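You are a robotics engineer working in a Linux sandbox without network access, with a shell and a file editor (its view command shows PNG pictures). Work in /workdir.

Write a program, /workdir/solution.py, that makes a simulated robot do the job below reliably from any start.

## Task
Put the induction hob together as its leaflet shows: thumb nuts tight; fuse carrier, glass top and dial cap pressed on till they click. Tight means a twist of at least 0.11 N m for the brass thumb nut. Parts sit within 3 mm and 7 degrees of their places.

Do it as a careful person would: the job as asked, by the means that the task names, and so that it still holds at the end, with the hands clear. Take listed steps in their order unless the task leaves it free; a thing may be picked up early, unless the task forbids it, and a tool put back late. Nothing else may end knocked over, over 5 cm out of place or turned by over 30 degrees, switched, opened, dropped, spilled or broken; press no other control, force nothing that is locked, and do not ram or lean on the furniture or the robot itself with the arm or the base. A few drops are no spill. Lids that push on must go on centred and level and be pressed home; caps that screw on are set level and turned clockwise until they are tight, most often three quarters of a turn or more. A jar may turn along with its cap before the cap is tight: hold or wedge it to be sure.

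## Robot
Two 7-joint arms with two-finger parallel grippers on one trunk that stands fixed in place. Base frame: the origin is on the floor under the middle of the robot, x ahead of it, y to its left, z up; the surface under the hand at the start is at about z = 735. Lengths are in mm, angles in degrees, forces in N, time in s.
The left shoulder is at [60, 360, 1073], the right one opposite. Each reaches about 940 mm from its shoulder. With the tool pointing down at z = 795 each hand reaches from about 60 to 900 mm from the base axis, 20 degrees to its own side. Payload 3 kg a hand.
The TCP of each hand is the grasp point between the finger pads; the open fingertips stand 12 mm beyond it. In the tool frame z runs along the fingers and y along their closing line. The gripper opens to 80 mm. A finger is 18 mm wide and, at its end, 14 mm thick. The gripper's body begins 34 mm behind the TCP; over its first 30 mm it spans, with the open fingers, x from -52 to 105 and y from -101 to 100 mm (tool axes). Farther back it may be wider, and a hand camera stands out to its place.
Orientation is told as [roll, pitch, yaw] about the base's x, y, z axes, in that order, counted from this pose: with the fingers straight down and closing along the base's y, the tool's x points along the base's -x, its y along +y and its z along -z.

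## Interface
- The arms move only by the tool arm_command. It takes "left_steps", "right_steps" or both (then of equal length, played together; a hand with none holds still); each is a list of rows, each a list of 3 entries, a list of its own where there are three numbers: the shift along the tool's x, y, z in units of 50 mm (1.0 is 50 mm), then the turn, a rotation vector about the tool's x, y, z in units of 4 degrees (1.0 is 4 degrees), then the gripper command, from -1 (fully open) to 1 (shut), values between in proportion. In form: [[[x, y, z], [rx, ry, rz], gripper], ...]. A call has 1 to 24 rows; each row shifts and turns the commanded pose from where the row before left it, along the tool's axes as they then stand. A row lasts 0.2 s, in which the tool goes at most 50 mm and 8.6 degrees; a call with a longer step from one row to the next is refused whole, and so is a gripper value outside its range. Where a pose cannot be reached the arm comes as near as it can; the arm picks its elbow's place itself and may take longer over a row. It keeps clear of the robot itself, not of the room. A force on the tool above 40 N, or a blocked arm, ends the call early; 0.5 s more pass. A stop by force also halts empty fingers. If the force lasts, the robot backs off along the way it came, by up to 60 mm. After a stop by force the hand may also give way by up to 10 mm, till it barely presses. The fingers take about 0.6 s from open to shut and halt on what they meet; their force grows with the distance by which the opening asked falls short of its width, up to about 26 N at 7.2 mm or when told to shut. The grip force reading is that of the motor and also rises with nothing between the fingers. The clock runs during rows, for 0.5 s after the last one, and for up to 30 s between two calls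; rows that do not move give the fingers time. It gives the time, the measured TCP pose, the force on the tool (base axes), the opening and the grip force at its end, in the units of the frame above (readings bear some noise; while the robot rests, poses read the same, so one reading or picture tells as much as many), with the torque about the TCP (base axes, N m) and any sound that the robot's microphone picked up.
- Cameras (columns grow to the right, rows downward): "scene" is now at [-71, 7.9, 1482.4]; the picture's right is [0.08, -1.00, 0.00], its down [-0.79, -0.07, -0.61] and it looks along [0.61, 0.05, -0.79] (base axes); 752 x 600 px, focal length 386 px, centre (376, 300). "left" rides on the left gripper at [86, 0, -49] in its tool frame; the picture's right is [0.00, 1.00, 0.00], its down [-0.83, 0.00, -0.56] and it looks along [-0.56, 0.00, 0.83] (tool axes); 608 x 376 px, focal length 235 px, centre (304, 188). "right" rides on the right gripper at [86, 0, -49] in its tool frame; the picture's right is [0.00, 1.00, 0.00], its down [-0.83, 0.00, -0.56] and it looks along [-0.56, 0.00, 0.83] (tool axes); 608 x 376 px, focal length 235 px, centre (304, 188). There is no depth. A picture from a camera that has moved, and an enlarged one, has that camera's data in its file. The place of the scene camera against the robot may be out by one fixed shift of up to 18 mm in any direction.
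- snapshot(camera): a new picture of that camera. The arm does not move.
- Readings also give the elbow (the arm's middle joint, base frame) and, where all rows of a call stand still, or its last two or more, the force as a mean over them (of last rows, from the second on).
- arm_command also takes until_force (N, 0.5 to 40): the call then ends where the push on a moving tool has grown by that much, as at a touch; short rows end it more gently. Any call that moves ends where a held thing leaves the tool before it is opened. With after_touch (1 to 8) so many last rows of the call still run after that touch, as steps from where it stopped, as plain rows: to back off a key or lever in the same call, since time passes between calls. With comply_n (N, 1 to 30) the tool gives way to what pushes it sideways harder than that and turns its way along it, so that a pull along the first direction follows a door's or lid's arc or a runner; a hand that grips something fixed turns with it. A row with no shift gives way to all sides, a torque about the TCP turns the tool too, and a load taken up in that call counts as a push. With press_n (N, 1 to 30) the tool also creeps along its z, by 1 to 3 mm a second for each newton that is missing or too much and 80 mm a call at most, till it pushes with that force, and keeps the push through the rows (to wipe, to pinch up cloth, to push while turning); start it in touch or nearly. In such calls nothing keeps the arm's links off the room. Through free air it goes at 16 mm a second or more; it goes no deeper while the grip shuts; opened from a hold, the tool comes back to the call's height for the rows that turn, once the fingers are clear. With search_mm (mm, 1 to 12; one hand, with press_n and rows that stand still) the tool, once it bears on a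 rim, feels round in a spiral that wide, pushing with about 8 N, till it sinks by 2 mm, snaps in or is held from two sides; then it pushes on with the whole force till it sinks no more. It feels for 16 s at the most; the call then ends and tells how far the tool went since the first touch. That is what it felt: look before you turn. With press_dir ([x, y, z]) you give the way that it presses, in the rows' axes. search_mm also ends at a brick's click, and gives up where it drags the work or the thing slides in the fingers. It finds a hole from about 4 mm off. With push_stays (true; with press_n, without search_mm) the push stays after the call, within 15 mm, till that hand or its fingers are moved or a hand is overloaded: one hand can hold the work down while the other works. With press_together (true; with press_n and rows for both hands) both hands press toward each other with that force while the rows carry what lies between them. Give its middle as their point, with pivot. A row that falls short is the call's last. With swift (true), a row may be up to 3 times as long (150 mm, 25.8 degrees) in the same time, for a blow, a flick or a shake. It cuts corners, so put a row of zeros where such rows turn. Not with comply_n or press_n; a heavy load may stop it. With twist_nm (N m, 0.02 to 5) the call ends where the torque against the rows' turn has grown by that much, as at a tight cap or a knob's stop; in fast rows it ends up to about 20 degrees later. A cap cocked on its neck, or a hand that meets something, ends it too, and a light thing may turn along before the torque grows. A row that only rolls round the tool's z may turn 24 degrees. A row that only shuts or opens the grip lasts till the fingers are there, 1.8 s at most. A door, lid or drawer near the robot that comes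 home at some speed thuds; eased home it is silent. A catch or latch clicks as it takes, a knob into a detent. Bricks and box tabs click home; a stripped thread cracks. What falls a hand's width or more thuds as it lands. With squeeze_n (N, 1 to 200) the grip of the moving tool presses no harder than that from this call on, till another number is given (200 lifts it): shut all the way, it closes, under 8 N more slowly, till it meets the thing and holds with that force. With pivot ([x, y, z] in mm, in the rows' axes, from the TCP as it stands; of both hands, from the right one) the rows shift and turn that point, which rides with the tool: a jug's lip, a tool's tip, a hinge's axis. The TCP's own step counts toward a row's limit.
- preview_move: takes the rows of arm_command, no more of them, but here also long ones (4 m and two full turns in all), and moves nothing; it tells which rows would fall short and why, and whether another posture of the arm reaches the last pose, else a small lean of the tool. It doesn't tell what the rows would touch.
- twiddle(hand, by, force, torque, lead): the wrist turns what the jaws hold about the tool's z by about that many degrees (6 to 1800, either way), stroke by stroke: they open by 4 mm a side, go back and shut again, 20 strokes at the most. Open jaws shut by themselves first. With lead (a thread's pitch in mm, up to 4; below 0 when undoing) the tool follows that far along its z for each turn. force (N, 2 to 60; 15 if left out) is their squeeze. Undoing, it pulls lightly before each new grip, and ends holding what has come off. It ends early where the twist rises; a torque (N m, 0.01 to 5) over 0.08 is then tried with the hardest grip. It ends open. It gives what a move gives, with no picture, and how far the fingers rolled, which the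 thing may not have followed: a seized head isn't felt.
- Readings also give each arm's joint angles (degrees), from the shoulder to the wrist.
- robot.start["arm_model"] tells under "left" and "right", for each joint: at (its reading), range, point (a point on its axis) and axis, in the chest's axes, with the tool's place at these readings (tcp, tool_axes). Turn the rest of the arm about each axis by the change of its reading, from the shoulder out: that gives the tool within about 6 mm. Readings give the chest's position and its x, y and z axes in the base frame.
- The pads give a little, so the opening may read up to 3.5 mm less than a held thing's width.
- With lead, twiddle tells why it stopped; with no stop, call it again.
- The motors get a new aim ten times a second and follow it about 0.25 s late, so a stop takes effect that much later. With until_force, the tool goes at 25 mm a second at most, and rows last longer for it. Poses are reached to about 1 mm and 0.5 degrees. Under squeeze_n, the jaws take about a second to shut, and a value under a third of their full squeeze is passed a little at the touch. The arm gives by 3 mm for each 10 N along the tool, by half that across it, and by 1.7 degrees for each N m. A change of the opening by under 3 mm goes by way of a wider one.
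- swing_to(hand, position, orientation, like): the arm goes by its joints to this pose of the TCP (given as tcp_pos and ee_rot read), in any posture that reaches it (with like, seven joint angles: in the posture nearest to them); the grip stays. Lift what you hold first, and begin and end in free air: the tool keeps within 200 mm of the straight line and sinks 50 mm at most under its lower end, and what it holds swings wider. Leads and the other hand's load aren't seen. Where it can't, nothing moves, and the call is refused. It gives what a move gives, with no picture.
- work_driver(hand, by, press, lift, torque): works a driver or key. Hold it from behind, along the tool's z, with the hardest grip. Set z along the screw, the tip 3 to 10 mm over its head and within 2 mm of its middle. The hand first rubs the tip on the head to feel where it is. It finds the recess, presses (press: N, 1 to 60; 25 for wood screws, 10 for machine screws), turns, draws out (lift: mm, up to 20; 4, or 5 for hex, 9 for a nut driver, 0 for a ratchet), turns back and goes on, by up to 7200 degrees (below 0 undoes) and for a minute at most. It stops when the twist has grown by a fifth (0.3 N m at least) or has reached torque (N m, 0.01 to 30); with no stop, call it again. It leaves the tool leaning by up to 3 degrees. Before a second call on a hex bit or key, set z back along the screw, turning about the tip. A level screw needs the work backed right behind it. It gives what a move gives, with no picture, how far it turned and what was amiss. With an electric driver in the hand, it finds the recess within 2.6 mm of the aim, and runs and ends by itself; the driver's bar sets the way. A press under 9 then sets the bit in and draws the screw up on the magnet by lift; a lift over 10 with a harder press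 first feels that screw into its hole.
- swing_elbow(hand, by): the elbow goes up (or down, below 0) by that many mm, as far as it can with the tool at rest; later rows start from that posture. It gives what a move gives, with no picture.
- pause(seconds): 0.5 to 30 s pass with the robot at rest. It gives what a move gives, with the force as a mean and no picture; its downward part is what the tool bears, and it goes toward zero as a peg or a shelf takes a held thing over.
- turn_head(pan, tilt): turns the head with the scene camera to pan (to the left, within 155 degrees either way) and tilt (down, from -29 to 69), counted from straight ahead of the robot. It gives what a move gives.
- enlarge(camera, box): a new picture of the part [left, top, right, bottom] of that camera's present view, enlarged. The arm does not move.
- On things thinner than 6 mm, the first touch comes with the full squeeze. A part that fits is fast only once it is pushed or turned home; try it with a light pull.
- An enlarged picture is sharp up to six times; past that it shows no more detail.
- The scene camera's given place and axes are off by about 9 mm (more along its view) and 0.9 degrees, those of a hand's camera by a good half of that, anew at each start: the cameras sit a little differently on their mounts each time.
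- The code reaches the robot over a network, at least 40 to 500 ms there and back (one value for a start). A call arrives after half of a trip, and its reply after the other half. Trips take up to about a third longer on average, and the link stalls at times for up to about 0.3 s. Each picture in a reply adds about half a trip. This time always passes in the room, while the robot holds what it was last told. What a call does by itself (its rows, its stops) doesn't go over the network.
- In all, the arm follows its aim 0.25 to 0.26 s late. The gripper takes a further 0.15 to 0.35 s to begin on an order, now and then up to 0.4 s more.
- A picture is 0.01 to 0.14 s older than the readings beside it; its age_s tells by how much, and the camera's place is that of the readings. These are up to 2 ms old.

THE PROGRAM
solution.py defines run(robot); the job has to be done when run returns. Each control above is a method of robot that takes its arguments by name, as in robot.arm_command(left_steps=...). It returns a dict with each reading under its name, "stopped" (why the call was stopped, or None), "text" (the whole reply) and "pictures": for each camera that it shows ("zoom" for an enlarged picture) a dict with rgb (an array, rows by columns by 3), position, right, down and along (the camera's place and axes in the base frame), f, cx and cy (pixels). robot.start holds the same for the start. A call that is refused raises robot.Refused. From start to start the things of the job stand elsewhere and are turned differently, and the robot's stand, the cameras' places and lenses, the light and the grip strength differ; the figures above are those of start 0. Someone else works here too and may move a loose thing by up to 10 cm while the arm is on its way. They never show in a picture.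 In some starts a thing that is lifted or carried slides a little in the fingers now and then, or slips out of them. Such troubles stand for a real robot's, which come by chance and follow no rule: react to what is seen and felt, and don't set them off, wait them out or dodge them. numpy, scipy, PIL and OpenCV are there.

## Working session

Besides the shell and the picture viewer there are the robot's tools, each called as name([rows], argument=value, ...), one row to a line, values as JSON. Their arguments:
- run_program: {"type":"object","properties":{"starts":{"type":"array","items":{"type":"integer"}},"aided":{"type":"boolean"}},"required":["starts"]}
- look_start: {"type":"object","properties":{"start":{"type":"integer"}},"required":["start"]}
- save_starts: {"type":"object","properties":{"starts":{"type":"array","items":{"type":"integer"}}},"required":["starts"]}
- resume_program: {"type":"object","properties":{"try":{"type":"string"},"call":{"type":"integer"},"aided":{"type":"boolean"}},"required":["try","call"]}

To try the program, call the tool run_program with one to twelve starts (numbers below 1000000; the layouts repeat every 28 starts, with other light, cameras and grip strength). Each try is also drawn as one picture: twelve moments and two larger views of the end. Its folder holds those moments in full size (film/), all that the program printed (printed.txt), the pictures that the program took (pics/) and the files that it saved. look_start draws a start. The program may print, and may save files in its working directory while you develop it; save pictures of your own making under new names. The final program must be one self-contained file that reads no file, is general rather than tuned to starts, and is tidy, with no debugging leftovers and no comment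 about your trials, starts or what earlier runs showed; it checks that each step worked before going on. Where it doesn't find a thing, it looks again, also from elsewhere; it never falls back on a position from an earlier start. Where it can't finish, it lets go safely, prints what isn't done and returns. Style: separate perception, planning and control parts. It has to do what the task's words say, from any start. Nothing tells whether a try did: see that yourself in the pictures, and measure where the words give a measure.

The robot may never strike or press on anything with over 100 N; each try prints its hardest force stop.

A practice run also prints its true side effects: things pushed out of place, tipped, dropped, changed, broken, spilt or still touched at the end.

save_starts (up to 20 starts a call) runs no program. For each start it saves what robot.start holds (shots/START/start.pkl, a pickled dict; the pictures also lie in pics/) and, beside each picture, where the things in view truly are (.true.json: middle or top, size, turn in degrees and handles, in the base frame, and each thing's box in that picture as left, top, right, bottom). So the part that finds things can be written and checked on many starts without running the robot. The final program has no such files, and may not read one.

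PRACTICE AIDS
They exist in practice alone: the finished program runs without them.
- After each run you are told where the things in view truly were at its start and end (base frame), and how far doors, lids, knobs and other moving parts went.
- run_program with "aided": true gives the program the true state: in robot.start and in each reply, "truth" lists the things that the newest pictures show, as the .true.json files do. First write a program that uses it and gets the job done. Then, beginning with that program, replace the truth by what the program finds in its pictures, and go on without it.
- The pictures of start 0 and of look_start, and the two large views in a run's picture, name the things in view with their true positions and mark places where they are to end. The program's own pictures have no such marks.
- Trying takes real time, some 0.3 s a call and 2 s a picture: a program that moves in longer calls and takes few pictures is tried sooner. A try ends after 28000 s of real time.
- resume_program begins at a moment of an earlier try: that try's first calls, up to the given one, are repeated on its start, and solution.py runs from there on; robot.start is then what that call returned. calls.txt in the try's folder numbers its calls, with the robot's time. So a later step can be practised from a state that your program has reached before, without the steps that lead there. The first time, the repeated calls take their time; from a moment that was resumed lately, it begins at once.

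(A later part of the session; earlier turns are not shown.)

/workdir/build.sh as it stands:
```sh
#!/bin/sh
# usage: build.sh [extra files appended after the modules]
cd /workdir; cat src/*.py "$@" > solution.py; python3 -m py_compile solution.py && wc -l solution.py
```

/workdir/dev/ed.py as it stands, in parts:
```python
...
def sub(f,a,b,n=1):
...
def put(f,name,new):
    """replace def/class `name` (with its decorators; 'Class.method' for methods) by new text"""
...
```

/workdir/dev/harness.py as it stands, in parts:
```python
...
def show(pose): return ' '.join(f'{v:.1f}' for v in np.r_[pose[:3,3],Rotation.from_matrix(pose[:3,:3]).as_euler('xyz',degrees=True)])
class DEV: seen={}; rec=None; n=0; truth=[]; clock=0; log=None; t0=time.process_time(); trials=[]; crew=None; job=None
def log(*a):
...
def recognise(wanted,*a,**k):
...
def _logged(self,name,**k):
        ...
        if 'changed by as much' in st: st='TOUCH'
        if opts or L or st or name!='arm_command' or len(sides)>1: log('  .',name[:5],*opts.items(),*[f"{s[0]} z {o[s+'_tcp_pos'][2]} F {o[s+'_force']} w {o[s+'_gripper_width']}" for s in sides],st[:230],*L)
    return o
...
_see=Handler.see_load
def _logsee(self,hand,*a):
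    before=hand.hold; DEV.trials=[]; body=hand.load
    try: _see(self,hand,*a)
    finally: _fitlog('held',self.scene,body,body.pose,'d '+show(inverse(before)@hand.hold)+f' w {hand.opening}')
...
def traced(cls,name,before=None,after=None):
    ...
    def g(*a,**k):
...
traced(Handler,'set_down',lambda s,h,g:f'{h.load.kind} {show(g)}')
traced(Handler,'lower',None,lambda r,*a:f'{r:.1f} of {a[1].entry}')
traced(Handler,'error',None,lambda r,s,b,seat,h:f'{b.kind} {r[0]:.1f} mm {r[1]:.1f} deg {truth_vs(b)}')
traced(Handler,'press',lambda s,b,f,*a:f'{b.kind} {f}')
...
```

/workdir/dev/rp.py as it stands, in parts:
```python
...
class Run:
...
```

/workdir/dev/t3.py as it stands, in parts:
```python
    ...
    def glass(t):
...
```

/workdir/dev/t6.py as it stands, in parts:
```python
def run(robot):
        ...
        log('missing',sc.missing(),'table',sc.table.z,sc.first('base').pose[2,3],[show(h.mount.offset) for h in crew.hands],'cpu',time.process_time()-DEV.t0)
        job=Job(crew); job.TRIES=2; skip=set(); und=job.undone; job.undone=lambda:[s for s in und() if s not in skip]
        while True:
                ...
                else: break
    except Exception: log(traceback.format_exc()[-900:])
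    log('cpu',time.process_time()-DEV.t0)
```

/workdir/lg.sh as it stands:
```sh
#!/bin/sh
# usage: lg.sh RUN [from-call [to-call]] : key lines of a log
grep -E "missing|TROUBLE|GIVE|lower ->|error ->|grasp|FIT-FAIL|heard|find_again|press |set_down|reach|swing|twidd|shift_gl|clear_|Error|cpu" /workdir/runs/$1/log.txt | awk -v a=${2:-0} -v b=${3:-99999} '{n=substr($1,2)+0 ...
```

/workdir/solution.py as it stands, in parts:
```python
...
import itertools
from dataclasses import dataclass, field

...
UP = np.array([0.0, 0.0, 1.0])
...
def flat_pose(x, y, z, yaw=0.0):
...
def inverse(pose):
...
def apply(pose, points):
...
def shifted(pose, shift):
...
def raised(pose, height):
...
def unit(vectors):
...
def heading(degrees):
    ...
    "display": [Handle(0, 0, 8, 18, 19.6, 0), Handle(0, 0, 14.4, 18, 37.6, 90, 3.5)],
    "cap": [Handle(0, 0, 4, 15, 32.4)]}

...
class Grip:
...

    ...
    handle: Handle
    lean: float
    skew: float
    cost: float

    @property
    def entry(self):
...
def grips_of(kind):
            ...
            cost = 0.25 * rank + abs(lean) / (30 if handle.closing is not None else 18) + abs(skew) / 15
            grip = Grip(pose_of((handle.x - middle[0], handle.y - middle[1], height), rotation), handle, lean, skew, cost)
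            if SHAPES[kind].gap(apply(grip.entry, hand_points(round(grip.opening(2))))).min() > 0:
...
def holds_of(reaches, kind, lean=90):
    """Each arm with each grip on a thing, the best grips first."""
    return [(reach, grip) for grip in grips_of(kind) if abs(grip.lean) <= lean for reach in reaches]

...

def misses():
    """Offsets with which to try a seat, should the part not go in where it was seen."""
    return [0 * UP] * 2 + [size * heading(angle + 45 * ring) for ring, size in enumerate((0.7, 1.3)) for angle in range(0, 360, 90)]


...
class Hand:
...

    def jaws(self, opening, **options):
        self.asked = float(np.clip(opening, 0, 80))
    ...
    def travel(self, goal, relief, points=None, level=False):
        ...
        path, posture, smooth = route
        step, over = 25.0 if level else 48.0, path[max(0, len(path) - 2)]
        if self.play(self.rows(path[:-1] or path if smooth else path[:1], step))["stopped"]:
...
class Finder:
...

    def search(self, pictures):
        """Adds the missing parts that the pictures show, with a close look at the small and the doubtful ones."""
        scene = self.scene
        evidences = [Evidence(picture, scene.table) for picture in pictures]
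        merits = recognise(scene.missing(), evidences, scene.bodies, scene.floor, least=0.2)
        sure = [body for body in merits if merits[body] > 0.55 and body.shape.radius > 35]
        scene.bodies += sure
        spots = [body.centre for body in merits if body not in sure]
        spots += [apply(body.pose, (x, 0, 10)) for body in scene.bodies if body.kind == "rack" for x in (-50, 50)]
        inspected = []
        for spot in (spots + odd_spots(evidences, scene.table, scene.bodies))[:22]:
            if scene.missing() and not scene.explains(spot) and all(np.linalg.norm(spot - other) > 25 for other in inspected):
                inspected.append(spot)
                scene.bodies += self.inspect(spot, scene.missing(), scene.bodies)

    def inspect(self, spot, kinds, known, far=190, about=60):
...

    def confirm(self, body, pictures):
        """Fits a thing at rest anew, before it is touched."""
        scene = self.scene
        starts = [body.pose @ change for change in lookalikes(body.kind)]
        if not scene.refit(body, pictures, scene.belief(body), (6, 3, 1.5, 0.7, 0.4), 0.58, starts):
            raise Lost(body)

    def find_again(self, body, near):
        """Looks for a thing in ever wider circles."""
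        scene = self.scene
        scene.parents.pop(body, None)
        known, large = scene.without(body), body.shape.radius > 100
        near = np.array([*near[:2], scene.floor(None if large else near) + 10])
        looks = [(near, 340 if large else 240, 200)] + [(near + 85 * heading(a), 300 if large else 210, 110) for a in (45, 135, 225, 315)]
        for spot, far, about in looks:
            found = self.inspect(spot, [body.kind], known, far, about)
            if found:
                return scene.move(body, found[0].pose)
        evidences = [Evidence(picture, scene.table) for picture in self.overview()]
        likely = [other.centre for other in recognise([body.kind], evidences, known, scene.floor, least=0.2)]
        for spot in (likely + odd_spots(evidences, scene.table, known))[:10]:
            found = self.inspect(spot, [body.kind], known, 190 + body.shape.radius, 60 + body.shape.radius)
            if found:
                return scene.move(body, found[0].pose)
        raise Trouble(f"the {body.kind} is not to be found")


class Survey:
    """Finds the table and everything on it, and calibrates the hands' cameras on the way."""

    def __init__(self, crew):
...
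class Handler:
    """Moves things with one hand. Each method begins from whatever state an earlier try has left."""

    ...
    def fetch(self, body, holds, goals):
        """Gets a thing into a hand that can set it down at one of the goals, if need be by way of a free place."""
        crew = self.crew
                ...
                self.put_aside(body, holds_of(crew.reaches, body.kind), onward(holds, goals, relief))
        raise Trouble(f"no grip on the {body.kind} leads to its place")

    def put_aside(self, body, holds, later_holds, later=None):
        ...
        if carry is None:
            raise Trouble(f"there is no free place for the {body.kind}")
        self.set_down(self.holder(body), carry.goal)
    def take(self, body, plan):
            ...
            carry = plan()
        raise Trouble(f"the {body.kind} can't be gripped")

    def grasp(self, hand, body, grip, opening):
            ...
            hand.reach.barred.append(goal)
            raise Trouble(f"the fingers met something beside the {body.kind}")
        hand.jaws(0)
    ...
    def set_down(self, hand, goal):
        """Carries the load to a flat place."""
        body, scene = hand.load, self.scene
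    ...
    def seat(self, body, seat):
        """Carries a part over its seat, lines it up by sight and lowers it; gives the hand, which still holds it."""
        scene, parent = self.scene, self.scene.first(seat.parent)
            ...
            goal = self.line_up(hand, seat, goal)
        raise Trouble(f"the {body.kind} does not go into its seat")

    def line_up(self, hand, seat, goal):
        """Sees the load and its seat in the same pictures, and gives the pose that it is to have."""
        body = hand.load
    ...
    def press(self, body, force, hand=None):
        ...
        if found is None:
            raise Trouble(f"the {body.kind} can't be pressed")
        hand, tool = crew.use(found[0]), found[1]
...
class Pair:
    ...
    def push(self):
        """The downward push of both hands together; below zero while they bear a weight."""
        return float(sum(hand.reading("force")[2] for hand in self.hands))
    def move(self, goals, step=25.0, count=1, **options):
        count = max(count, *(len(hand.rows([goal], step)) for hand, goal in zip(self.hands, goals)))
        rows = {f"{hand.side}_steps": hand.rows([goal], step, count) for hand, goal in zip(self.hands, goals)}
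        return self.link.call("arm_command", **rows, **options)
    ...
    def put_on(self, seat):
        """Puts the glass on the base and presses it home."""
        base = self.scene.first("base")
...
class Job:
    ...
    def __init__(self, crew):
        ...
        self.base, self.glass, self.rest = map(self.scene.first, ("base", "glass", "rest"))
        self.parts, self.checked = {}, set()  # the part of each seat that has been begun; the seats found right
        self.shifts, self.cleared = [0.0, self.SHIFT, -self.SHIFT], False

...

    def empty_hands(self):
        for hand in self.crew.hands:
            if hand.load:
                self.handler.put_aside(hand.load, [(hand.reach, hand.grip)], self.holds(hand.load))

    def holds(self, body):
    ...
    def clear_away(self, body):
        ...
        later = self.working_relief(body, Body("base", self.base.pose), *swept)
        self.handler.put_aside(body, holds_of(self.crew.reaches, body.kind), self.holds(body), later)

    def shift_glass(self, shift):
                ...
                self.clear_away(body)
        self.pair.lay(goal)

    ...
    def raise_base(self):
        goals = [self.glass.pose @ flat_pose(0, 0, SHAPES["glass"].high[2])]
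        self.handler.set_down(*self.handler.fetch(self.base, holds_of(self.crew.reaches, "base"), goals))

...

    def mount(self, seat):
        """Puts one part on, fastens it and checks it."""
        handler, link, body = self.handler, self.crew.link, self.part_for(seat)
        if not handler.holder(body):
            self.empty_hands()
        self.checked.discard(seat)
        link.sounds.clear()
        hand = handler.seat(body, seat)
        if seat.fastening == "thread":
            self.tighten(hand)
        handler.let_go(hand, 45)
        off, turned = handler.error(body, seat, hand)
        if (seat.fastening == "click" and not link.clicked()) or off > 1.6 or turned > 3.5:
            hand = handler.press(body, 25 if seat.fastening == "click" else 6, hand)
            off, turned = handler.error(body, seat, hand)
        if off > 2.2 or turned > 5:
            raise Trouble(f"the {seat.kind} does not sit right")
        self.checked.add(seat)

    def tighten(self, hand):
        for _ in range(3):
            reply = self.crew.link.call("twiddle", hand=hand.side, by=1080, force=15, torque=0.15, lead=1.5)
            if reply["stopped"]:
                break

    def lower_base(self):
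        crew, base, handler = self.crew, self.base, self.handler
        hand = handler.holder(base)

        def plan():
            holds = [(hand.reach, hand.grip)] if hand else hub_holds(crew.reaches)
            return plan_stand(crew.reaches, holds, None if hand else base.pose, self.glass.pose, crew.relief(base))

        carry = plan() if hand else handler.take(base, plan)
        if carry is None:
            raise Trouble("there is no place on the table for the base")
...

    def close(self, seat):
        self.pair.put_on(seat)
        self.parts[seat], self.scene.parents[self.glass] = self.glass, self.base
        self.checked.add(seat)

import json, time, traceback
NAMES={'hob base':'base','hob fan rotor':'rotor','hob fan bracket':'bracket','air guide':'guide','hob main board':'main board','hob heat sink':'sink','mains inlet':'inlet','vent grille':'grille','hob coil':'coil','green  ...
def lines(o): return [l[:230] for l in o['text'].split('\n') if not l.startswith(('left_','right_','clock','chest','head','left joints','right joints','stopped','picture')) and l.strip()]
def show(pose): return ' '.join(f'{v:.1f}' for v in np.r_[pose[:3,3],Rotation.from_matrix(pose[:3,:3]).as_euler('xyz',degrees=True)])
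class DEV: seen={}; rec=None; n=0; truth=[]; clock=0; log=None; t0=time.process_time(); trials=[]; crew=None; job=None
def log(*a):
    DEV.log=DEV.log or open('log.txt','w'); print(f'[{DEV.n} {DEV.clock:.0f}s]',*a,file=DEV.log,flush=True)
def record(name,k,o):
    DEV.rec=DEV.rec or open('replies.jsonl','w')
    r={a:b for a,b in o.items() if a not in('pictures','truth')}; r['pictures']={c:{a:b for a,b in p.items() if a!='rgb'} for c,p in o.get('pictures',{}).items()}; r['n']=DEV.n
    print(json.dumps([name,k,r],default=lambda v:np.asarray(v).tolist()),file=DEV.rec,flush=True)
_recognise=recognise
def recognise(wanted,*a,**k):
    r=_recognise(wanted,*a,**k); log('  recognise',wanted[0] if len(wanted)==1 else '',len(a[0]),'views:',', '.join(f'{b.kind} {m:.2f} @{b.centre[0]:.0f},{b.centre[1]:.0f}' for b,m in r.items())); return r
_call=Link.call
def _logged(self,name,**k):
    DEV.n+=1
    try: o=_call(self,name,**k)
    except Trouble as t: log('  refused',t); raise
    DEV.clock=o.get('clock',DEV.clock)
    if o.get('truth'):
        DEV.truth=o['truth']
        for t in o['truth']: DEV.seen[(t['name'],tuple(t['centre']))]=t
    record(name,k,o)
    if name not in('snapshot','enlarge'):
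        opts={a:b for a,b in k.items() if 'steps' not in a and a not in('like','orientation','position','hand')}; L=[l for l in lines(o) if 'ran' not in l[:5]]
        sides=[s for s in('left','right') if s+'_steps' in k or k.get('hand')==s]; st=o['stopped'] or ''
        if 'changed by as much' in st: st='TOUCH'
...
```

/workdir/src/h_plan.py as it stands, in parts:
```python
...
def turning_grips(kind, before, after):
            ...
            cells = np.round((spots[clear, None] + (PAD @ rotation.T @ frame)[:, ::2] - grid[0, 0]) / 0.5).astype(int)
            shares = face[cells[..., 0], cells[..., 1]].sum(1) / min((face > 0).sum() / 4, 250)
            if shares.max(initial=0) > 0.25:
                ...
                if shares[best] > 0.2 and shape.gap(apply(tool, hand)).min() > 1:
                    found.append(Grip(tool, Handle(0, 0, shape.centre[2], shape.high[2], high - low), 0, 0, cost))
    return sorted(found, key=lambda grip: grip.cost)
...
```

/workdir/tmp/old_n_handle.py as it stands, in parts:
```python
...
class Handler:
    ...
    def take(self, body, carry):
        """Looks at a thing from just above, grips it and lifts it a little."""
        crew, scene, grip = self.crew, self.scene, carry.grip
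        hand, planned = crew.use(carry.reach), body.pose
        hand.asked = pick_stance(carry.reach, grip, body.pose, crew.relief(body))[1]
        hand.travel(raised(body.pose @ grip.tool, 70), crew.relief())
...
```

```bash
cd /workdir; cat dev/ed.py; cat > /tmp/e1.py <<'E'
exec(open('/workdir/dev/ed.py').read())
sub('h_plan','/ min((face > 0).sum() / 4, 250)','/ np.clip((face > 0).sum() / 4, 1, 250)')
sub('h_plan','''    lean: float
    skew: float
    cost: float

''','''    skew: float = 0.0
    cost: float = 0.0

    @property
    def lean(self):
        return round(180 - tilt_of(self.tool))

''')
sub('h_plan','rotation), handle, lean, skew, cost)','rotation), handle, skew, cost)')
sub('h_plan','if abs(grip.lean) <= lean for','if grip.lean <= lean for')
sub('h_plan','high - low), 0, 0, cost))','high - low), 0, cost))')
put('h_plan','misses','''def misses():
    """Offsets with which to try a seat, should the part not go in where it was seen."""
    return [0 * UP] * 2 + [heading(angle) for angle in range(45, 360, 90)]
''')
sub('c_parts','''    "cap": [Handle(0, 0, 4, 15, 32.4)]}''','''    "glass": [Handle(0, 0, 30.5, 30.5, 0)],
    "cap": [Handle(0, 0, 4, 16.2, 32.4)]}''')
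sub('a_geometry','from dataclasses import dataclass, field','from dataclasses import dataclass, field, replace')
put('e_scene','Scene.floor','''    def floor(self, point, body=None):
        """The height at which a thing, or the given one, would stand at this point; pegs sink into the rack."""
        decks = {"rack": 3, "glass": 30.5, "base": 7, "main board": 2, "coil": 8, "key board": 2}
        heights, rest = [self.table.z], self.first("rest")
        if body and body.kind == "glass":
            return self.table.z + rest.shape.high[2] * (point is None or np.linalg.norm((point - rest.centre)[:2]) < 125)
        for other in self.without(body) if point is not None else ():
            deck = other.shape.bulk[0]
            if other.kind in decks and deck.gap(np.array([*apply(inverse(other.pose), point)[:2], deck.pose[2, 3]])) < 0:
                heights.append(other.pose[2, 3] + decks[other.kind])
        return max(heights)

    def whole(self, body):
        """One shape for a body and all that rides on it."""
        return Shape([replace(solid, pose=inverse(body.pose) @ member.pose @ solid.pose)
                      for member in self.family(body) for solid in member.shape.solids], body.shape.step)

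    def settle(self, body, floor):
        """Lets a thing that has been released fall into the nearest attitude in which it can rest."""
        up = unit(nearest_up(body.kind, body.pose)) if tipped(body.pose) else UP
        attitude = attitude_of(body.pose[:3, :3] @ up) @ body.pose[:3, :3]
        self.move(body, resting(body.kind, attitude, np.array([*body.centre[:2], floor]), 0))

    def variants(self, body):
        """The other poses in which a thing at rest would look much the same."""
        poses = [body.pose @ change for change in lookalikes(body.kind)]
        if len(attitudes(body.kind)) > 1 and not tipped(body.pose):
            spot = np.array([*body.centre[:2], self.floor(body.centre, body)])
            poses += [resting(body.kind, attitude, spot, yaw_of(body.pose) + half) for attitude in attitudes(body.kind)
                      for half in ((0, 180) if attitude[2, 2] < 1 else (0,))]
        return poses
''')
put('l_look','Finder.search','''    def search(self, pictures):
        """Adds the missing parts that the pictures show, with a close look at the small and the doubtful ones."""
        scene = self.scene
        evidences = [Evidence(picture, scene.table) for picture in pictures]
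        merits = recognise(scene.missing(), evidences, scene.bodies, scene.floor, least=0.2)
        sure = [body for body in merits if merits[body] > 0.55 and body.shape.radius > 38]
        scene.bodies += sure
        spots = [body.centre for body in merits if body not in sure]
        spots += [apply(body.pose, (x, 0, 16)) for body in scene.bodies if body.kind == "rack" for x in (0, -55, 55)]
        inspected = []
        for spot in (spots + odd_spots(evidences, scene.table, scene.bodies))[:22]:
            if scene.missing() and not scene.explains(spot) and all(np.linalg.norm(spot - other) > 25 for other in inspected):
                inspected.append(spot)
                scene.bodies += self.inspect(spot, scene.missing(), scene.bodies)
''')
put('l_look','Finder.inspect','''    def inspect(self, spot, kinds, known, far=190, about=60, sought=None, again=True):
        """The things of these kinds that a close look at a spot shows; one at the picture's edge gets a look of its own.

        A thing that is sought after it was lost may lie in any way.
        """
        hand = self.crew.view(spot, far)
        if hand is None:
            return []
        picture, floor = hand.pictures(spot[None], about)[-1], functools.partial(self.scene.floor, body=sought)
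        ways = tumbles if sought and sought.shape.radius < 80 else attitudes
        found = recognise(kinds, [Evidence(picture, self.scene.table)], known, floor, ways, 0.35)
        whole = [body for body in found if picture.shows(body.cloud).mean() > (0.9 if again else 0.6)]
        for body in found:
            if again and body not in whole:
                others = self.inspect(body.centre, [body.kind], known + whole, far, about, sought, False)
                whole += [other for other in others if np.linalg.norm(other.centre - body.centre) < body.shape.radius + 10]
        return whole
''')
put('l_look','Finder.confirm','''    def confirm(self, body, pictures):
        """Fits a thing at rest anew, before it is touched."""
        scene = self.scene
        if not scene.refit(body, pictures, scene.belief(body), (6, 3, 1.5, 0.7, 0.4), 0.58, scene.variants(body)):
            raise Lost(body)

    def follow(self, carrier, pictures):
        """Fits the base, or the glass on it, anew; it may have been nudged."""
        scene = self.scene
        if not scene.refit(carrier, pictures, Belief((5, 5, 1.5, 0.2, 0.2, 3)), least=0.55):
            starts = [shifted(carrier.pose, 12 * heading(angle)) for angle in range(0, 360, 90)]
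            if not scene.refit(carrier, pictures, Belief((15, 15, 0.3, 0.05, 0.05, 8)), (10, 5, 2.5, 1.2, 0.5), starts=starts):
                raise Lost(scene.first("base"))
''')
put('l_look','Finder.find_again','''    def find_again(self, body, near):
        """Looks for a thing, with all that rides on it, in ever wider circles."""
        scene, kind = self.scene, body.kind
        scene.parents.pop(body, None)
        known, large = scene.without(body), body.shape.radius > 100
        if len(scene.family(body)) > 1:
            kind, SHAPES["assembly"] = "assembly", scene.whole(body)

        def looks():
            middle = np.array([*near[:2], scene.floor(near, body) + 10])
            yield middle, 340 if large else 240, 200
            yield from ((middle + 85 * heading(a), 300 if large else 210, 110) for a in (45, 135, 225, 315))
            evidences = [Evidence(picture, scene.table) for picture in self.overview()]
            likely = recognise([kind], evidences, known, functools.partial(scene.floor, body=body), least=0.2)
            spots = [other.centre for other in likely] + odd_spots(evidences, scene.table, known)
            yield from ((spot, 190 + body.shape.radius, 60 + body.shape.radius) for spot in spots[:10])

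        for spot, far, about in looks():
            found = self.inspect(spot, [kind], known, far, about, body)
            if found:
                return scene.move(body, found[0].pose)
        raise Trouble(f"the {body.kind} is not to be found")
''')
sub('k_hand','''    def jaws(self''','''    def push(self, force, **options):
        """Presses straight down with that force."""
        down = self.tool[:3, :3].T @ -UP
        return self.play([self.row()] * 6, press_n=force, press_dir=down.tolist(), **options)

    def jaws(self''')
sub('k_hand','step, over = 25.0 if level else 48.0,','step, over = 30.0 if self.load else 48.0,')
E
python3 /tmp/e1.py
cat > src/m_handle.py <<'E'


# ======================================================================================
# Control: taking, carrying and seating a part
# ======================================================================================

class Handler:
    """Moves things with one hand. Each method begins from whatever state an earlier try has left."""

    def __init__(self, crew, finder):
        self.crew, self.scene, self.finder = crew, crew.scene, finder

    def holder(self, body):
        return next((hand for hand in self.crew.hands if hand.load is body), None)

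    def fetch(self, body, goals, lean=90):
        """Gets a thing into a hand that can set it down at one of the goals, if need be by way of a free place."""
        crew, holds = self.crew, holds_of(self.crew.reaches, body.kind, lean)
        for _ in range(8):
            hand = self.holder(body)
            carry = hand and hand.grip.lean < lean + 8 and plan_carry([(hand.reach, hand.grip)], None, goals, crew.relief())
            if carry:
                return hand, carry.goal
            if not hand and tipped(body.pose):
                self.set_upright(body)
            elif hand or not self.take(body, lambda: plan_carry(holds, body.pose, goals, crew.relief(body))):
                self.put_aside(body, onward(holds, goals, crew.relief(body)))
        raise Trouble(f"no grip on the {body.kind} leads to its place")

    def put_aside(self, body, next_holds=None, later=None):
        """Sets a thing down at a free place from where one of the next holds can take it; later is the relief to go by."""
        crew, hand = self.crew, self.holder(body)
        holds = [(hand.reach, hand.grip)] if hand else holds_of(crew.reaches, body.kind)
        next_holds = holds_of(crew.reaches, body.kind, 19)[:40] if next_holds is None else next_holds

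        def plan(then=next_holds, attitude=np.eye(3)):
            relief = crew.relief(body)
            return plan_staging(body.kind, holds, None if hand else body.pose, relief, later or relief, then, attitude)

        if hand:
            carry = plan() or plan(holds) or plan(holds, attitude_of(unit(nearest_up(body.kind, body.pose))))
        else:
            carry = self.take(body, plan)
        if carry is None:
            raise Trouble(f"there is no free place for the {body.kind}")
        self.set_down(self.holder(body), carry.goal)

    def set_upright(self, body):
        """Turns a part that has fallen over nearer to upright."""
        if SYMMETRY.get(body.kind) == 0 and body.pose[2, 2] < -0.95:
            reach = min(self.crew.reaches, key=lambda arm: arm.span(body.centre))
            body.pose = body.pose @ flat_pose(0, 0, 0, yaw_of(body.pose) - bearing(body.centre - reach.shoulder))
        carry = self.take(body, lambda: plan_righting(self.crew.reaches, body, self.crew.relief(body)))
        if carry is None:
            raise Trouble(f"the {body.kind} has fallen over and can't be set upright")
        self.set_down(self.holder(body), carry.goal)

    def take(self, body, plan):
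        """Looks at a thing from just above, grips it and lifts it a little.

        Plan gives the carry for its present pose. That carry is the result; None if there is none.
        """
        crew = self.crew
        for _ in range(4):
            carry = plan()
            if carry is None:
                return None
            hand, planned = crew.use(carry.reach), body.pose
            hand.asked = taking(carry.reach, carry.grip, planned, crew.relief(body))[1]
            hand.travel(raised(planned @ carry.grip.entry, 70), crew.relief())
            self.finder.confirm(body, hand.pictures(body.cloud))
            taken = taking(carry.reach, carry.grip, body.pose, crew.relief(body))
            if taken and distance(planned, body.pose) < 15 and angle_between(planned, body.pose) < 12:
                self.grasp(hand, body, carry.grip, taken[1])
                return carry
        raise Trouble(f"the {body.kind} can't be gripped")

    def grasp(self, hand, body, grip, opening):
        goal = body.pose @ grip.entry
        clear = max(8.0, body.cloud[:, 2].max() - apply(goal, (0, 0, 12))[2] + 3)
        hand.asked = opening
        hand.move(raised(goal, clear + 6))
        hand.move(raised(goal, clear))
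        if hand.feel(goal, 3, 6) and distance(hand.tool, goal) > 2.5:
            hand.reach.barred.append(goal)
            raise Trouble(f"the fingers met something beside the {body.kind}")
        hand.jaws(0)
        if not hand.spans(grip.handle.width):
            hand.jaws(opening)
            raise Lost(body)
        hand.load, hand.grip, hand.hold = body, grip, inverse(grip.tool)
        self.scene.parents.pop(body, None)
        hand.move(raised(hand.tool, 14), step=4)
        self.see_load(hand)

    def see_load(self, hand, pictures=None):
        """Finds how the load sits in the fingers, where it may have slid; whether it could be made out."""
        body, scene = hand.load, self.scene
        pictures = pictures or hand.pictures(apply(hand.tool @ hand.hold, body.shape.hull), 3)
        tool = pictures[0].screens[0].pose
        scene.move(body, tool @ hand.hold)
        firm, slid = (Belief(spread, tool[:3, :3]) for spread in ((0.6, 0.5, 0.6, 0.4, 1.0, 1.0), (3, 0.5, 3, 2, 6, 2)))
        best = scene.trial(body, body.pose, pictures, firm, (2, 1, 0.5, 0.3))
        for count, slide in enumerate(slides()):
            if best[0] > (0.68 if count else 0.88):
                break
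            other = scene.trial(body, tool @ slide @ hand.hold, pictures, slid, (4, 2, 1, 0.5, 0.3))
            best = other if other[0] > best[0] + 0.04 else best
        if best[0] < 0.42:
            return False
        scene.move(body, best[1])
        hand.hold = inverse(tool) @ body.pose
        if distance(inverse(hand.hold), hand.grip.tool) > 3 or angle_between(inverse(hand.hold), hand.grip.tool) > 6:
            hand.grip = Grip(inverse(hand.hold), hand.grip.handle)
        return True

    def bring(self, hand, pose):
        body = hand.load
        hand.travel(pose @ inverse(hand.hold), self.crew.relief(), apply(hand.hold, body.shape.cloud[::5]), body.kind == "base")

    def let_go(self, hand, height=60):
        body, grip = hand.load, hand.grip
        self.scene.move(body, hand.tool @ hand.hold)
        hand.load = None
        hand.jaws(grip.opening(2.5, False))
        hand.rise(22, 6)
        hand.rise(height - 22)

    def set_down(self, hand, goal):
        """Carries the load to a flat place."""
        body = hand.load
        self.bring(hand, raised(goal, 24))
        begin = 4 if self.see_load(hand) else 14
        tool = goal @ inverse(hand.hold)
        hand.descend(raised(tool, begin), 1.0)
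        hand.feel(raised(tool, -6), 1, 5 if body.kind == "base" else 3)
        self.let_go(hand)
        self.scene.settle(body, apply(goal, body.shape.hull)[:, 2].min())
        self.finder.confirm(body, hand.pictures(body.cloud))

    def seat(self, body, seat):
        """Carries a part over its seat, lines it up by sight and lowers it; gives the hand, which still holds it."""
        scene, parent = self.scene, self.scene.first(seat.parent)
        hand, goal = self.fetch(body, seat.poses(parent.pose), seat.lean)
        self.bring(hand, raised(goal, seat.entry + 22))
        for height in (22, 7):
            hand.descend(raised(goal, seat.entry + height) @ inverse(hand.hold), 2.0)
            goal = self.line_up(hand, seat, goal)
        for miss in misses():
            tool = shifted(goal, miss) @ inverse(hand.hold)
            hand.descend(raised(tool, seat.entry + 1.5))
            if self.lower(hand, seat, tool):
                scene.parents[body] = parent
                return hand
            hand.rise(tool[2, 3] + seat.entry + 7 - hand.tool[2, 3], 4)
            goal = self.line_up(hand, seat, goal)
        hand.rise(25, 10)
        self.put_aside(body)
        raise Trouble(f"the {body.kind} does not go into its seat")

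    def line_up(self, hand, seat, goal):
        """Sees the load and its seat in the same pictures, and gives the pose that it is to have."""
        body, grip = hand.load, hand.grip
        pictures = hand.pictures(np.vstack([apply(pose, body.shape.hull) for pose in (hand.tool @ hand.hold, goal)]), 12)
        self.see_load(hand, pictures)
        self.see_parent(seat, pictures)
        goal = seat.nearest(self.scene.first(seat.parent).pose, body.pose)
        if hand.grip is not grip and not setting(hand.reach, hand.grip, [goal], self.crew.relief()):
            raise Trouble(f"the {body.kind} has slid in the fingers")
        return goal

    def see_parent(self, seat, pictures):
        scene, parent = self.scene, self.scene.first(seat.parent)
        self.finder.follow(scene.first("glass" if parent.kind == "shaft" else "base"), pictures)
        if parent.kind == "shaft":
            scene.refit(parent, pictures, Belief((1.5, 1.5, 0.5, 0.01, 0.01, 0.01)), (1.5, 0.7, 0.4))
        elif parent.kind != "base" and not scene.refit(parent, pictures, Belief((1, 1, 0.5, 0.3, 0.3, 0.7)), (1.5, 0.7, 0.4)):
            raise Lost(parent)

    def lower(self, hand, seat, tool):
        """Lowers the load into its seat, and feels for the way in if it meets the rim; whether it has gone in."""
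        def height():
            return hand.tool[2, 3] - tool[2, 3]

        for low, step, force in ((seat.entry - 3.5, 0.8, 4), (2.5, 2, 6), (-3, 1, 5)):
            if height() > low and hand.feel(raised(hand.tool, low - height()), step, force):
                break
        if height() > seat.entry - 2.5:
            hand.push(8, search_mm=3)
        entered = height() < seat.entry - 2
        if entered and seat.fastening == "click" and not self.crew.link.clicked():
            hand.push(22)
        elif entered and not seat.fastening and height() > hand.grip.handle.short + 1.5:
            hand.push(8)
        return entered or self.crew.link.clicked()

    def tighten(self, body, seat, hand=None):
        """Screws a nut that sits on its stud down till it is tight; gives the hand that did it."""
        crew, parent = self.crew, self.scene.first(seat.parent)
        if hand is None:
            carry = plan_carry(holds_of(crew.reaches, body.kind, 0), None, seat.poses(parent.pose), crew.relief(body))
            if carry is None:
                raise Trouble(f"the {body.kind} can't be reached on its stud")
            hand = crew.use(carry.reach)
            hand.asked = carry.grip.opening(4)
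            hand.travel(raised(carry.goal @ carry.grip.tool, 30), crew.relief())
            self.see_parent(seat, hand.pictures(body.cloud, 12))
        grip, hand.load = grips_of(body.kind)[0], None
        home = seat.nearest(parent.pose, hand.tool @ inverse(grip.tool)) @ grip.tool
        over = raised(home, hand.tool[2, 3] - home[2, 3])
        if distance(hand.tool, over) > 1.2 or angle_between(hand.tool, over) > 2 or distance(over, home) > 8:
            hand.jaws(grip.opening(4))
            hand.move(over, step=4)
            hand.descend(raised(home, 4))
        hand.asked, tight = grip.opening(4), 0
        for _ in range(8):
            reply = crew.link.call("twiddle", hand=hand.side, by=120 if tight else 900, force=15, torque=1.6 * TIGHT, lead=THREAD_PITCH)
            tight = tight + 1 if "torque asked" in (reply["stopped"] or "") else 0
            if tight == 2 or (reply["stopped"] and not tight):
                break
            if hand.tool[2, 3] < home[2, 3] + 0.5:
                hand.rise(home[2, 3] + 1.5 - hand.tool[2, 3], 2)
        hand.rise(22, 6)
        hand.rise(23)
        self.scene.move(body, seat.nearest(parent.pose, body.pose))
        if tight < 2:
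            raise Trouble(f"the {body.kind} does not come tight")
        return hand

    def error(self, body, seat, hand=None):
        """How far a part is from its seat, in mm and degrees, as that hand sees it or else as it looks from elsewhere."""
        scene, parent = self.scene, self.scene.first(seat.parent)
        released = inverse(parent.pose) @ body.pose
        scene.move(body, seat.nearest(parent.pose, body.pose))
        views = (self.crew.view(body.centre, 130 + body.shape.radius, facing=facing) for facing in (0, 90, -90))
        for viewer in filter(None, itertools.chain([hand], views)):
            pictures = viewer.pictures(body.cloud, 12)
            self.see_parent(seat, pictures)
            starts = [parent.pose @ released, raised(body.pose, seat.entry)]
            if scene.refit(body, pictures, Belief((0.7, 0.7, 4, 3, 3, 3)), least=0.5, starts=starts):
                right = seat.nearest(parent.pose, body.pose)
                return distance(right, body.pose), angle_between(right, body.pose)
        raise Lost(body)

    def press(self, body, force, hand=None):
        """Presses on the middle of a thing's handle with shut fingers; gives the hand that did it."""
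        crew = self.crew
        found = plan_press(crew.reaches, body, crew.relief(), hand and hand.tool)
        if found is None:
            raise Trouble(f"the {body.kind} can't be pressed")
        hand, tool = crew.use(found[0]), found[1]
        hand.asked = 0.0
        hand.travel(raised(tool, 30), crew.relief())
        hand.move(raised(tool, 6))
        if hand.feel(raised(tool, -8), 1, 4):
            hand.push(force)
        hand.rise(45)
        hand.jaws(60)
        return hand
E
cat > src/n_pair.py <<'E'


class Pair:
    """Both hands, carrying the glass or the base between them by two of its corners."""
    SQUEEZES = {"glass": 22.0, "base": 28.0}
    GIVE = 0.15  # mm for each newton

    def __init__(self, crew, finder):
        self.crew, self.scene, self.finder = crew, crew.scene, finder
        self.hands, self.link = crew.hands, crew.link
        self.body = self.grips = None

    @property
    def squeeze(self):
        left, right = self.hands
        line = unit((right.tool[:3, 3] - left.tool[:3, 3]) * (1, 1, 0))
        return float((right.reading("force") - left.reading("force")) @ line / 2)

    @property
    def push(self):
        """The downward push of both hands together; below zero while they bear a weight."""
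        return float(sum(hand.reading("force")[2] for hand in self.hands))

    def move(self, goals, step=25.0, count=1, **options):
        count = max(count, *(len(hand.rows([goal], step)) for hand, goal in zip(self.hands, goals)))
        rows = {f"{hand.side}_steps": hand.rows([goal], step, count) for hand, goal in zip(self.hands, goals)}
        return self.link.call("arm_command", **rows, **options)

    @staticmethod
    def spread(tools, by):
        line = unit((tools[1][:3, 3] - tools[0][:3, 3]) * (1, 1, 0))
        return shifted(tools[0], -by * line), shifted(tools[1], by * line)

    def pictures(self):
        return [hand.snapshot() for hand in self.hands]

    def take(self, body, goal):
        """Straddles two corners of a thing, so that it can be carried to the goal, and presses them together."""
        crew, self.body = self.crew, body
        plan = plan_cradles(crew.reaches, body.kind, [body.pose, goal], crew.relief(body))
        if plan is None:
            raise Trouble(f"the hands can't hold the {body.kind} on its way")
        for hand in self.hands:
            crew.park(hand)
        for hand, tool in zip(self.hands, self.spread([body.pose @ grip for grip in plan[1]], 6)):
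            hand.asked = CRADLE_OPENING
            hand.travel(raised(tool, 70), crew.relief())
        self.finder.confirm(body, self.pictures())
        wide = self.spread([body.pose @ grip for grip in plan[1]], 6)
        self.move([raised(tool, 32) for tool in wide])
        if self.move(wide, step=4, until_force=8)["stopped"]:
            raise Trouble(f"the fingers met something beside the {body.kind}")
        self.move([hand.tool for hand in self.hands], count=9, press_n=self.SQUEEZES[body.kind], press_together=True)
        self.grips = [inverse(body.pose) @ hand.tool for hand in self.hands]
        if self.squeeze < self.SQUEEZES[body.kind] / 2:
            raise Trouble(f"the hands did not close on the {body.kind}")

    def carry(self, pose, step=20.0):
        """Carries the load in a straight line, leg by leg; the gap between the hands is trimmed to keep the squeeze."""
        body, start = self.body, self.body.pose
        legs = int(max(distance(start, pose) / 40, angle_between(start, pose) / 8)) + 1
        for leg in range(1, legs + 1):
            self.scene.move(body, blend(start, pose, leg / legs))
            goals = [body.pose @ grip for grip in self.grips]
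            gap = distance(*(hand.tool for hand in self.hands)) + 2 * self.GIVE * (self.squeeze - self.SQUEEZES[body.kind])
            reply = self.move(self.spread(goals, (gap - distance(*goals)) / 2), step)
            if self.squeeze < 5:
                raise Lost(body)
            if reply["stopped"] or fell_short(reply):
                raise Trouble(f"the hands were stopped with the {body.kind}")

    def see_load(self, pictures):
        """Finds how the load sits between the hands."""
        if self.scene.refit(self.body, pictures, Belief((3, 3, 2, 1.5, 1.5, 1)), (4, 2, 1, 0.5)):
            self.grips = [inverse(self.body.pose) @ hand.tool for hand in self.hands]

    def bring(self, goal):
        """Lifts the load over what is in its way and holds it above the goal."""
        body, relief = self.body, self.crew.relief(self.body)
        under = np.vstack([body.shape.skin * (1, 1, 0)] + [apply(grip, hand_points(CRADLE_OPENING)[::3]) for grip in self.grips])
        way = [blend(body.pose, goal, share) for share in np.linspace(0, 1, 12)]
        height = max(pose[2, 3] - relief.headroom(apply(pose, under), 6) for pose in way) + 12
        height = max(height, body.pose[2, 3] + 12, goal[2, 3] + 12)
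        self.carry(raised(body.pose, 10), 4)
        self.see_load(self.pictures())
        self.carry(raised(body.pose, height - body.pose[2, 3]), 10)
        self.carry(raised(goal, height - goal[2, 3]))

    def lower(self, goal, begin, force):
        """Lowers the load from that height over the goal till the hands push with that force, or it clicks."""
        self.link.sounds.clear()
        for height in np.arange(begin, -8, -1.5):
            self.carry(raised(goal, height), 3)
            if self.push > force or self.link.clicked():
                return

    def release(self):
        if self.grips:
            self.grips = None
            self.move(self.spread([hand.tool for hand in self.hands], 10), step=4)
        self.move([raised(hand.tool, 70) for hand in self.hands])

    def lay(self, body, goal):
        """Takes the glass or the base to another place."""
        self.take(body, goal)
        self.bring(goal)
        self.carry(raised(goal, 12), 10)
        self.see_load(self.pictures())
        self.lower(goal, 3, -2)
        self.release()
        self.scene.move(body, goal)
        self.finder.confirm(body, self.pictures())

    def put_on(self, body, seat):
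        """Puts the glass on the base and presses it home."""
        base = self.scene.first(seat.parent)
        self.take(body, seat.nearest(base.pose, body.pose))
        self.bring(base.pose @ seat.pose)
        for height in (seat.entry + 8, seat.entry + 2):
            self.carry(raised(base.pose @ seat.pose, height), 8)
            pictures = self.pictures()
            self.see_load(pictures)
            if not self.scene.refit(base, pictures, Belief((3, 3, 0.5, 0.1, 0.1, 1.5))):
                raise Lost(base)
        self.lower(base.pose @ seat.pose, seat.entry, 22)
        self.release()
        self.scene.refit(body, self.pictures(), Belief((2, 2, 4, 1.5, 1.5, 1)), (5, 2.5, 1, 0.5))
E
cat > /tmp/e2.py <<'E'
exec(open('/workdir/dev/ed.py').read())
sub('z_job','''        self.parts, self.checked = {}, set()  # the part of each seat that has been begun; the seats found right
''','''        self.parts = {}  # the part of each seat that has been begun
        self.fastened, self.checked = set(), set()  # the seats that have clicked or come tight; those found right
''')
put('z_job','Job.empty_hands','''    def empty_hands(self):
        for hand in self.crew.hands:
            if hand.load:
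                self.handler.put_aside(hand.load)
''')
put('z_job','Job.holds','')
sub('z_job','self.handler.put_aside(body, holds_of(self.crew.reaches, body.kind), self.holds(body), later)','self.handler.put_aside(body, later=later)')
sub('z_job','self.pair.lay(goal)','self.pair.lay(self.glass, goal)')
sub('z_job','self.handler.fetch(self.base, holds_of(self.crew.reaches, "base"), goals)','self.handler.fetch(self.base, goals)')
put('z_job','Job.mount','''    def mount(self, seat):
        """Puts one part on, fastens it and checks it."""
        handler, body, hand = self.handler, self.part_for(seat), None
        if not handler.holder(body):
            self.empty_hands()
        self.checked.discard(seat)
        self.crew.link.sounds.clear()
        if body not in self.scene.parents:
            self.fastened.discard(seat)
            hand = handler.seat(body, seat)
            if seat.fastening != "thread":
                handler.let_go(hand, 45)
        if seat.fastening and seat not in self.fastened:
            hand = handler.tighten(body, seat, hand) if seat.fastening == "thread" else self.click(body, seat, hand)
            self.fastened.add(seat)
        off, turned = handler.error(body, seat, hand)
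        if not seat.fastening and (off > 1.4 or turned > 3):
            off, turned = handler.error(body, seat, handler.press(body, 7, hand))
        if off > 2.4 or turned > 5.5:
            if seat.fastening:
                self.fastened.discard(seat)
            else:
                del self.scene.parents[body]
            raise Trouble(f"the {seat.kind} does not sit right")
        self.checked.add(seat)

    def click(self, body, seat, hand):
        """Presses a part that has not clicked yet; if it then neither clicks nor sits right, it is to be put on anew."""
        if not self.crew.link.clicked():
            hand = self.handler.press(body, 29, hand)
        if not self.crew.link.clicked() and self.handler.error(body, seat, hand)[0] > 1:
            del self.scene.parents[body]
            raise Trouble(f"the {seat.kind} does not click")
        return hand
''')
put('z_job','Job.tighten','')
put('z_job','Job.lower_base','''    def lower_base(self):
        self.empty_hands()
        goal = plan_stand(self.crew.reaches, self.base.pose, self.glass.pose, self.crew.relief(self.base))
        if goal is None:
            raise Trouble("there is no place on the table for the base")
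        self.pair.lay(self.base, goal)
''')
put('z_job','Job.close','''    def close(self, seat):
        """Puts the glass on; from then on the dial's shaft is looked for on the glass."""
        scene, link = self.scene, self.crew.link
        self.pair.put_on(self.glass, seat)
        if not link.clicked() and distance(self.glass.pose, self.base.pose @ seat.pose) < 7:
            self.handler.press(self.glass, 29)
        if not link.clicked():
            raise Trouble("the glass does not click")
        self.glass.pose = flat_pose(*self.glass.pose[:2, 3], (self.base.pose @ seat.pose)[2, 3], yaw_of(self.glass.pose))
        shaft = Body("shaft", self.glass.pose @ SHAFT_ON_GLASS)
        scene.bodies.append(shaft)
        scene.parents.update({self.glass: self.base, shaft: self.glass})
        self.parts[seat] = self.glass
        self.checked.add(seat)


def run(robot):
    crew, job = Crew(robot), None
    try:
        Survey(crew).run()
        job = Job(crew)
        job.run()
    except Trouble as trouble:
        print(f"Gave up: {trouble}. Not done:", ", ".join(seat.kind for seat in (job.undone() if job else LEAFLET)))
        if job:
            with contextlib.suppress(Trouble):
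                job.back_off()
                job.empty_hands()
    for hand in crew.hands:
        with contextlib.suppress(Trouble):
            crew.park(hand)
''')
s=open('/workdir/dev/harness.py').read()
s=s.replace("try: _see(self,hand,*a)","try: return _see(self,hand,*a)")
s=s.replace("traced(Handler,'lower',None,lambda r,*a:f'{r:.1f} of {a[1].entry}')","traced(Handler,'lower',None,lambda r,s,h,seat,tool:f'{r} {h.tool[2,3]-tool[2,3]:.1f} of {seat.entry} xy {np.round((h.tool-tool)[:2,3],1)}')\ntraced(Handler,'set_upright',lambda s,b:f'{b.kind} {show(b.pose)}')\ntraced(Pair,'take',lambda s,b,g:f'PAIR {b.kind} {show(b.pose)} to {show(g)}')")
s=s.replace("lambda r,s,b,seat,h:f'{b.kind} {r[0]:.1f} mm","lambda r,s,b,seat,*h:f'{b.kind} {r[0]:.1f} mm")
open('/workdir/dev/harness.py','w').write(s)
s=open('/workdir/dev/t6.py').read()
s=s.replace("job.TRIES=2","job.TRIES=3").replace("    except Exception: log","        for h in crew.hands: crew.park(h)\n        log('END undone',[s.kind for s in und()])\n    except Exception: log")
open('/workdir/dev/t6.py','w').write(s)
E
python3 /tmp/e2.py; sed -i 's/missing|TROUBLE/missing|END|PAIR|upright|TROUBLE/' lg.sh; ./build.sh dev/harness.py dev/t6.py; python3 -m pyflakes solution.py 2>/dev/null | head; cat dev/core.py | cut -c1-200 | head -12; cat dev/rp.py | cut -c1-220 | head -20
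```

```text
import re
def sub(f,a,b,n=1):
    p='/workdir/src/'+f if '/' not in f else '/workdir/'+f
    s=open(p).read(); assert s.count(a)>=1,(f,a); open(p,'w').write(s.replace(a,b) if n==0 else s.replace(a,b,n))
def put(f,name,new):
    """replace def/class `name` (with its decorators; 'Class.method' for methods) by new text"""
    import ast
    p='/workdir/src/'+f; s=open(p).read(); body=ast.parse(s).body
    for part in name.split('.'):
        node=next(x for x in body if getattr(x,'name',None)==part); body=node.body
    a=min([node.lineno]+[d.lineno for d in node.decorator_list])-1; L=s.split('\n'); b=node.end_lineno
    if not new:
        while b<len(L) and not L[b].strip(): b+=1
    open(p,'w').write('\n'.join(L[:a]+(new.strip('\n').split('\n') if new else [])+L[b:]))
2876 solution.py
import glob,json,os,sys,time,pickle
for _f in sorted(glob.glob('/workdir/src/*.py')): exec(compile(open(_f).read(),_f,'exec'))
np.set_printoptions(suppress=True,linewidth=170,precision=2)
NAMES={'hob base':'base','hob fan rotor':'rotor','hob fan bracket':'bracket','air guide':'guide','hob main board':'main board','hob heat sink':'sink','mains inlet':'inlet','vent grille':'grille','hob 
def loadpic(n,mounts,cam=None):
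    p=json.load(open(n+'.json')); p['rgb']=cv2.imread(n+'.png')[...,::-1].copy()
    q=Picture(p,mounts[cam or p['cam']]); q.meta=p; q.name=n; return q
def gam(im,g=0.65): return ((im/255.)**g*255).astype('uint8')
def grid(ims,n):
    ims=list(ims)
    while len(ims)%n: ims.append(ims[0]*0)
    return np.vstack([np.hstack(ims[i:i+n]) for i in range(0,len(ims),n)])
exec(open('/workdir/dev/core.py').read())
def records(run):
    files=sorted(glob.glob(f'/workdir/runs/{run}/pics/*.png'),key=lambda f:int(os.path.basename(f).split('_')[0])); first=[f for f in files if os.path.basename(f).startswith('000_')]; files=[f for f in files if f not in 
    for line in open(f'/workdir/runs/{run}/replies.jsonl'):
        try: name,k,r=json.loads(line)
        except Exception: break
        for c,p in r['pictures'].items():
            if name=='start': p['file']=f'/workdir/runs/{run}/pics/000_{c}.png'
            elif files: p['file']=files.pop(0)
        out.append((name,k,r))
    return out
def withrgb(p): return dict(p,rgb=cv2.imread(p['file'])[...,::-1].copy())
class Run:
    def __init__(self,run,state='s_survey.json'):
        self.R=records(run); self.start=self.R[0][2]; self.mounts={c:Mount() for c in('left','right','scene')}; self.shots=[]; rd=self.start; f=f'/workdir/runs/{run}/{state}'
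        for n,(name,k,r) in enumerate(self.R):
            n=r.get('n',n)
            if 'left_tcp_pos' in r: rd=r
            if name in('snapshot','enlarge') and 'file' in list(r['pictures'].values())[0]: self.shots.append((n,name,k['camera'],list(r['pictures'].values())[0],rd))
        if os.path.exists(f):Traceback (most recent call last):
  File "/tmp/e1.py", line 2, in <module>
    sub('h_plan','/ min((face > 0).sum() / 4, 250)','/ np.clip((face > 0).sum() / 4, 1, 250)')
    ~~~^^^^^^^^^^^^^^^^^^^^^^^^^^^^^^^^^^^^^^^^^^^^^^^^^^^^^^^^^^^^^^^^^^^^^^^^^^^^^^^^^^^^^^^
  File "<string>", line 4, in sub
FileNotFoundError: [Errno 2] No such file or directory: '/workdir/src/h_plan'
Traceback (most recent call last):
  File "/tmp/e2.py", line 2, in <module>
    sub('z_job','''        self.parts, self.checked = {}, set()  # the part of each seat that has been begun; the seats found right
    ~~~^^^^^^^^^^^^^^^^^^^^^^^^^^^^^^^^^^^^^^^^^^^^^^^^^^^^^^^^^^^^^^^^^^^^^^^^^^^^^^^^^^^^^^^^^^^^^^^^^^^^^^^^^^^^^^^^^^^^^^^^^^^^
  File "<string>", line 4, in sub
FileNotFoundError: [Errno 2] No such file or directory: '/workdir/src/z_job'
```

```bash
cd /workdir; sed -i "s#p='/workdir/src/'+f if '/' not in f else '/workdir/'+f#p='/workdir/src/'+f.replace('.py','')+'.py' if '/' not in f else '/workdir/'+f#; s#p='/workdir/src/'+f; s=#p='/workdir/src/'+f.replace('.py','')+'.py'; s=#" dev/ed.py; python3 /tmp/e1.py && python3 /tmp/e2.py && ./build.sh dev/harness.py dev/t6.py; python3 -m pyflakes solution.py | head; sed -n 20,39p dev/rp.py | cut -c1-260
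```

```text
2961 solution.py
        if os.path.exists(f):
            self.state=d=json.load(open(f)); self.scene=sc=Scene(Table(*map(np.array,d['table']))); sc.bodies=[Body(k,np.array(p)) for k,p,_ in d['bodies']]
            sc.parents={b:sc.bodies[r[2]] for b,r in zip(sc.bodies,d['bodies']) if r[2] is not None}
            for c,h in zip(('left','right'),d['hands']): self.mounts[c].offset=np.array(h[0])
            self.truth=d['truth']
        self.reaches=[Reach(s,self.start['arm_model'][s],self.start['chest position']) for s in('left','right')] if 'arm_model' in self.start else None
    def pic(self,n):
        _,name,c,p,rd=next(s for s in self.shots if s[0]==n); q=Picture(withrgb(p),self.mounts[c]); q.n=n; q.cam=c
        if c!='scene': q.screens=[Body('hand',q.stated@inverse(CAMERA_IN_TOOL),hand_shape(round(rd[c+'_gripper_width'])))]
        return q
    def snaps(self): return [s[0] for s in self.shots if s[1]=='snapshot']
    def zooms(self): return [s[0] for s in self.shots if s[1]=='enlarge']
    def true(self,kind): return [t for t in self.truth if NAMES.get(t['name'])==kind]
def draw(pic,bodies,others=None):
    im=gam(pic.rgb[...,::-1],.7).copy()
    for b in bodies:
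        m=EdgeMatch(b,pic,bodies if others is None else others,1.0)
        if len(m.pixels):
            for q,o in zip(m.pixels,m.misses(.7)[1]>.14): cv2.circle(im,(int(q[0]*16),int(q[1]*16)),9,(255,255,0) if o else (255,0,255),-1,cv2.LINE_AA,4)
    cv2.putText(im,str(getattr(pic,'n','')),(4,16),0,.55,(0,255,255),1); return im
python3.13: No module named pyflakes
```

```bash
cd /workdir; ls runs/019_start3 | grep -v '^f[0-9]'; cat > dev/stand.py <<'E'
exec(open('/workdir/dev/rp.py').read())
for run in sys.argv[1:]:
    try: R=Run(run); sc=R.scene
    except Exception as e: print(run,e); continue
    glass=sc.first('glass'); keep=[b for b in sc.bodies if b.kind in('glass','rest','rack','leaflet','cap','column')]
    rel=Relief(sc.table,keep); t=time.time()
    base=raised(glass.pose,30.5); g=plan_stand(R.reaches,base,glass.pose,rel)
    b0=sc.first('base').pose
    print(run,[b.kind[:3] for b in keep[2:]],'glass',glass.pose[:2,3].round(),round(yaw_of(glass.pose)),'base0',b0[:2,3].round(),round(yaw_of(b0)),'->',None if g is None else (g[:2,3].round(),round(yaw_of(g))),f'{time.time()-t:.0f}s',flush=True)
E
python3 dev/stand.py 019_start{0,1,2,3,4,5} > tmp/a.txt & python3 dev/stand.py 019_start{6,7,8,9,10,11} > tmp/b.txt; wait; cat tmp/a.txt tmp/b.txt
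```

```text
calls.txt
film
film.png
log.txt
pics
printed.txt
replies.jsonl
s_survey.json
solution.py
019_start0 ['res', 'rac', 'cap'] glass [458.  93.] -138 base0 [690. 344.] -135 -> (array([ 716., -167.]), -138) 12s
019_start1 ['res', 'rac', 'cap'] glass [501. -30.] -178 base0 [831.   6.] -179 -> (array([ 440., -392.]), -88) 5s
019_start2 ['res', 'rac', 'cap'] glass [ 502. -320.] -180 base0 [ 835. -304.] -180 -> None 31s
019_start3 ['res', 'cap'] glass [502. -20.] 180 base0 [824.   0.] 177 -> (array([ 477., -376.]), -90) 5s
019_start4 ['res', 'rac', 'cap'] glass [492.  32.] -137 base0 [724. 306.] -134 -> (array([675., 338.]), -137) 4s
019_start5 ['res', 'rac', 'cap'] glass [511.  58.] -135 base0 [742. 314.] -135 -> (array([ 736., -199.]), -135) 10s
019_start6 'Run' object has no attribute 'scene'
019_start7 ['res', 'rac', 'cap'] glass [460.  99.] -137 base0 [683. 350.] -131 -> (array([ 692., -173.]), -137) 11s
019_start8 'Run' object has no attribute 'scene'
019_start9 'Run' object has no attribute 'scene'
019_start10 ['res', 'rac', 'cap'] glass [501. 186.] -136 base0 [727. 450.] -135 -> (array([727., -62.]), -136) 52s
019_start11 ['res', 'rac', 'cap'] glass [503.  55.] -139 base0 [742. 313.] -136 -> (array([ 746., -201.]), -139) 5s
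```

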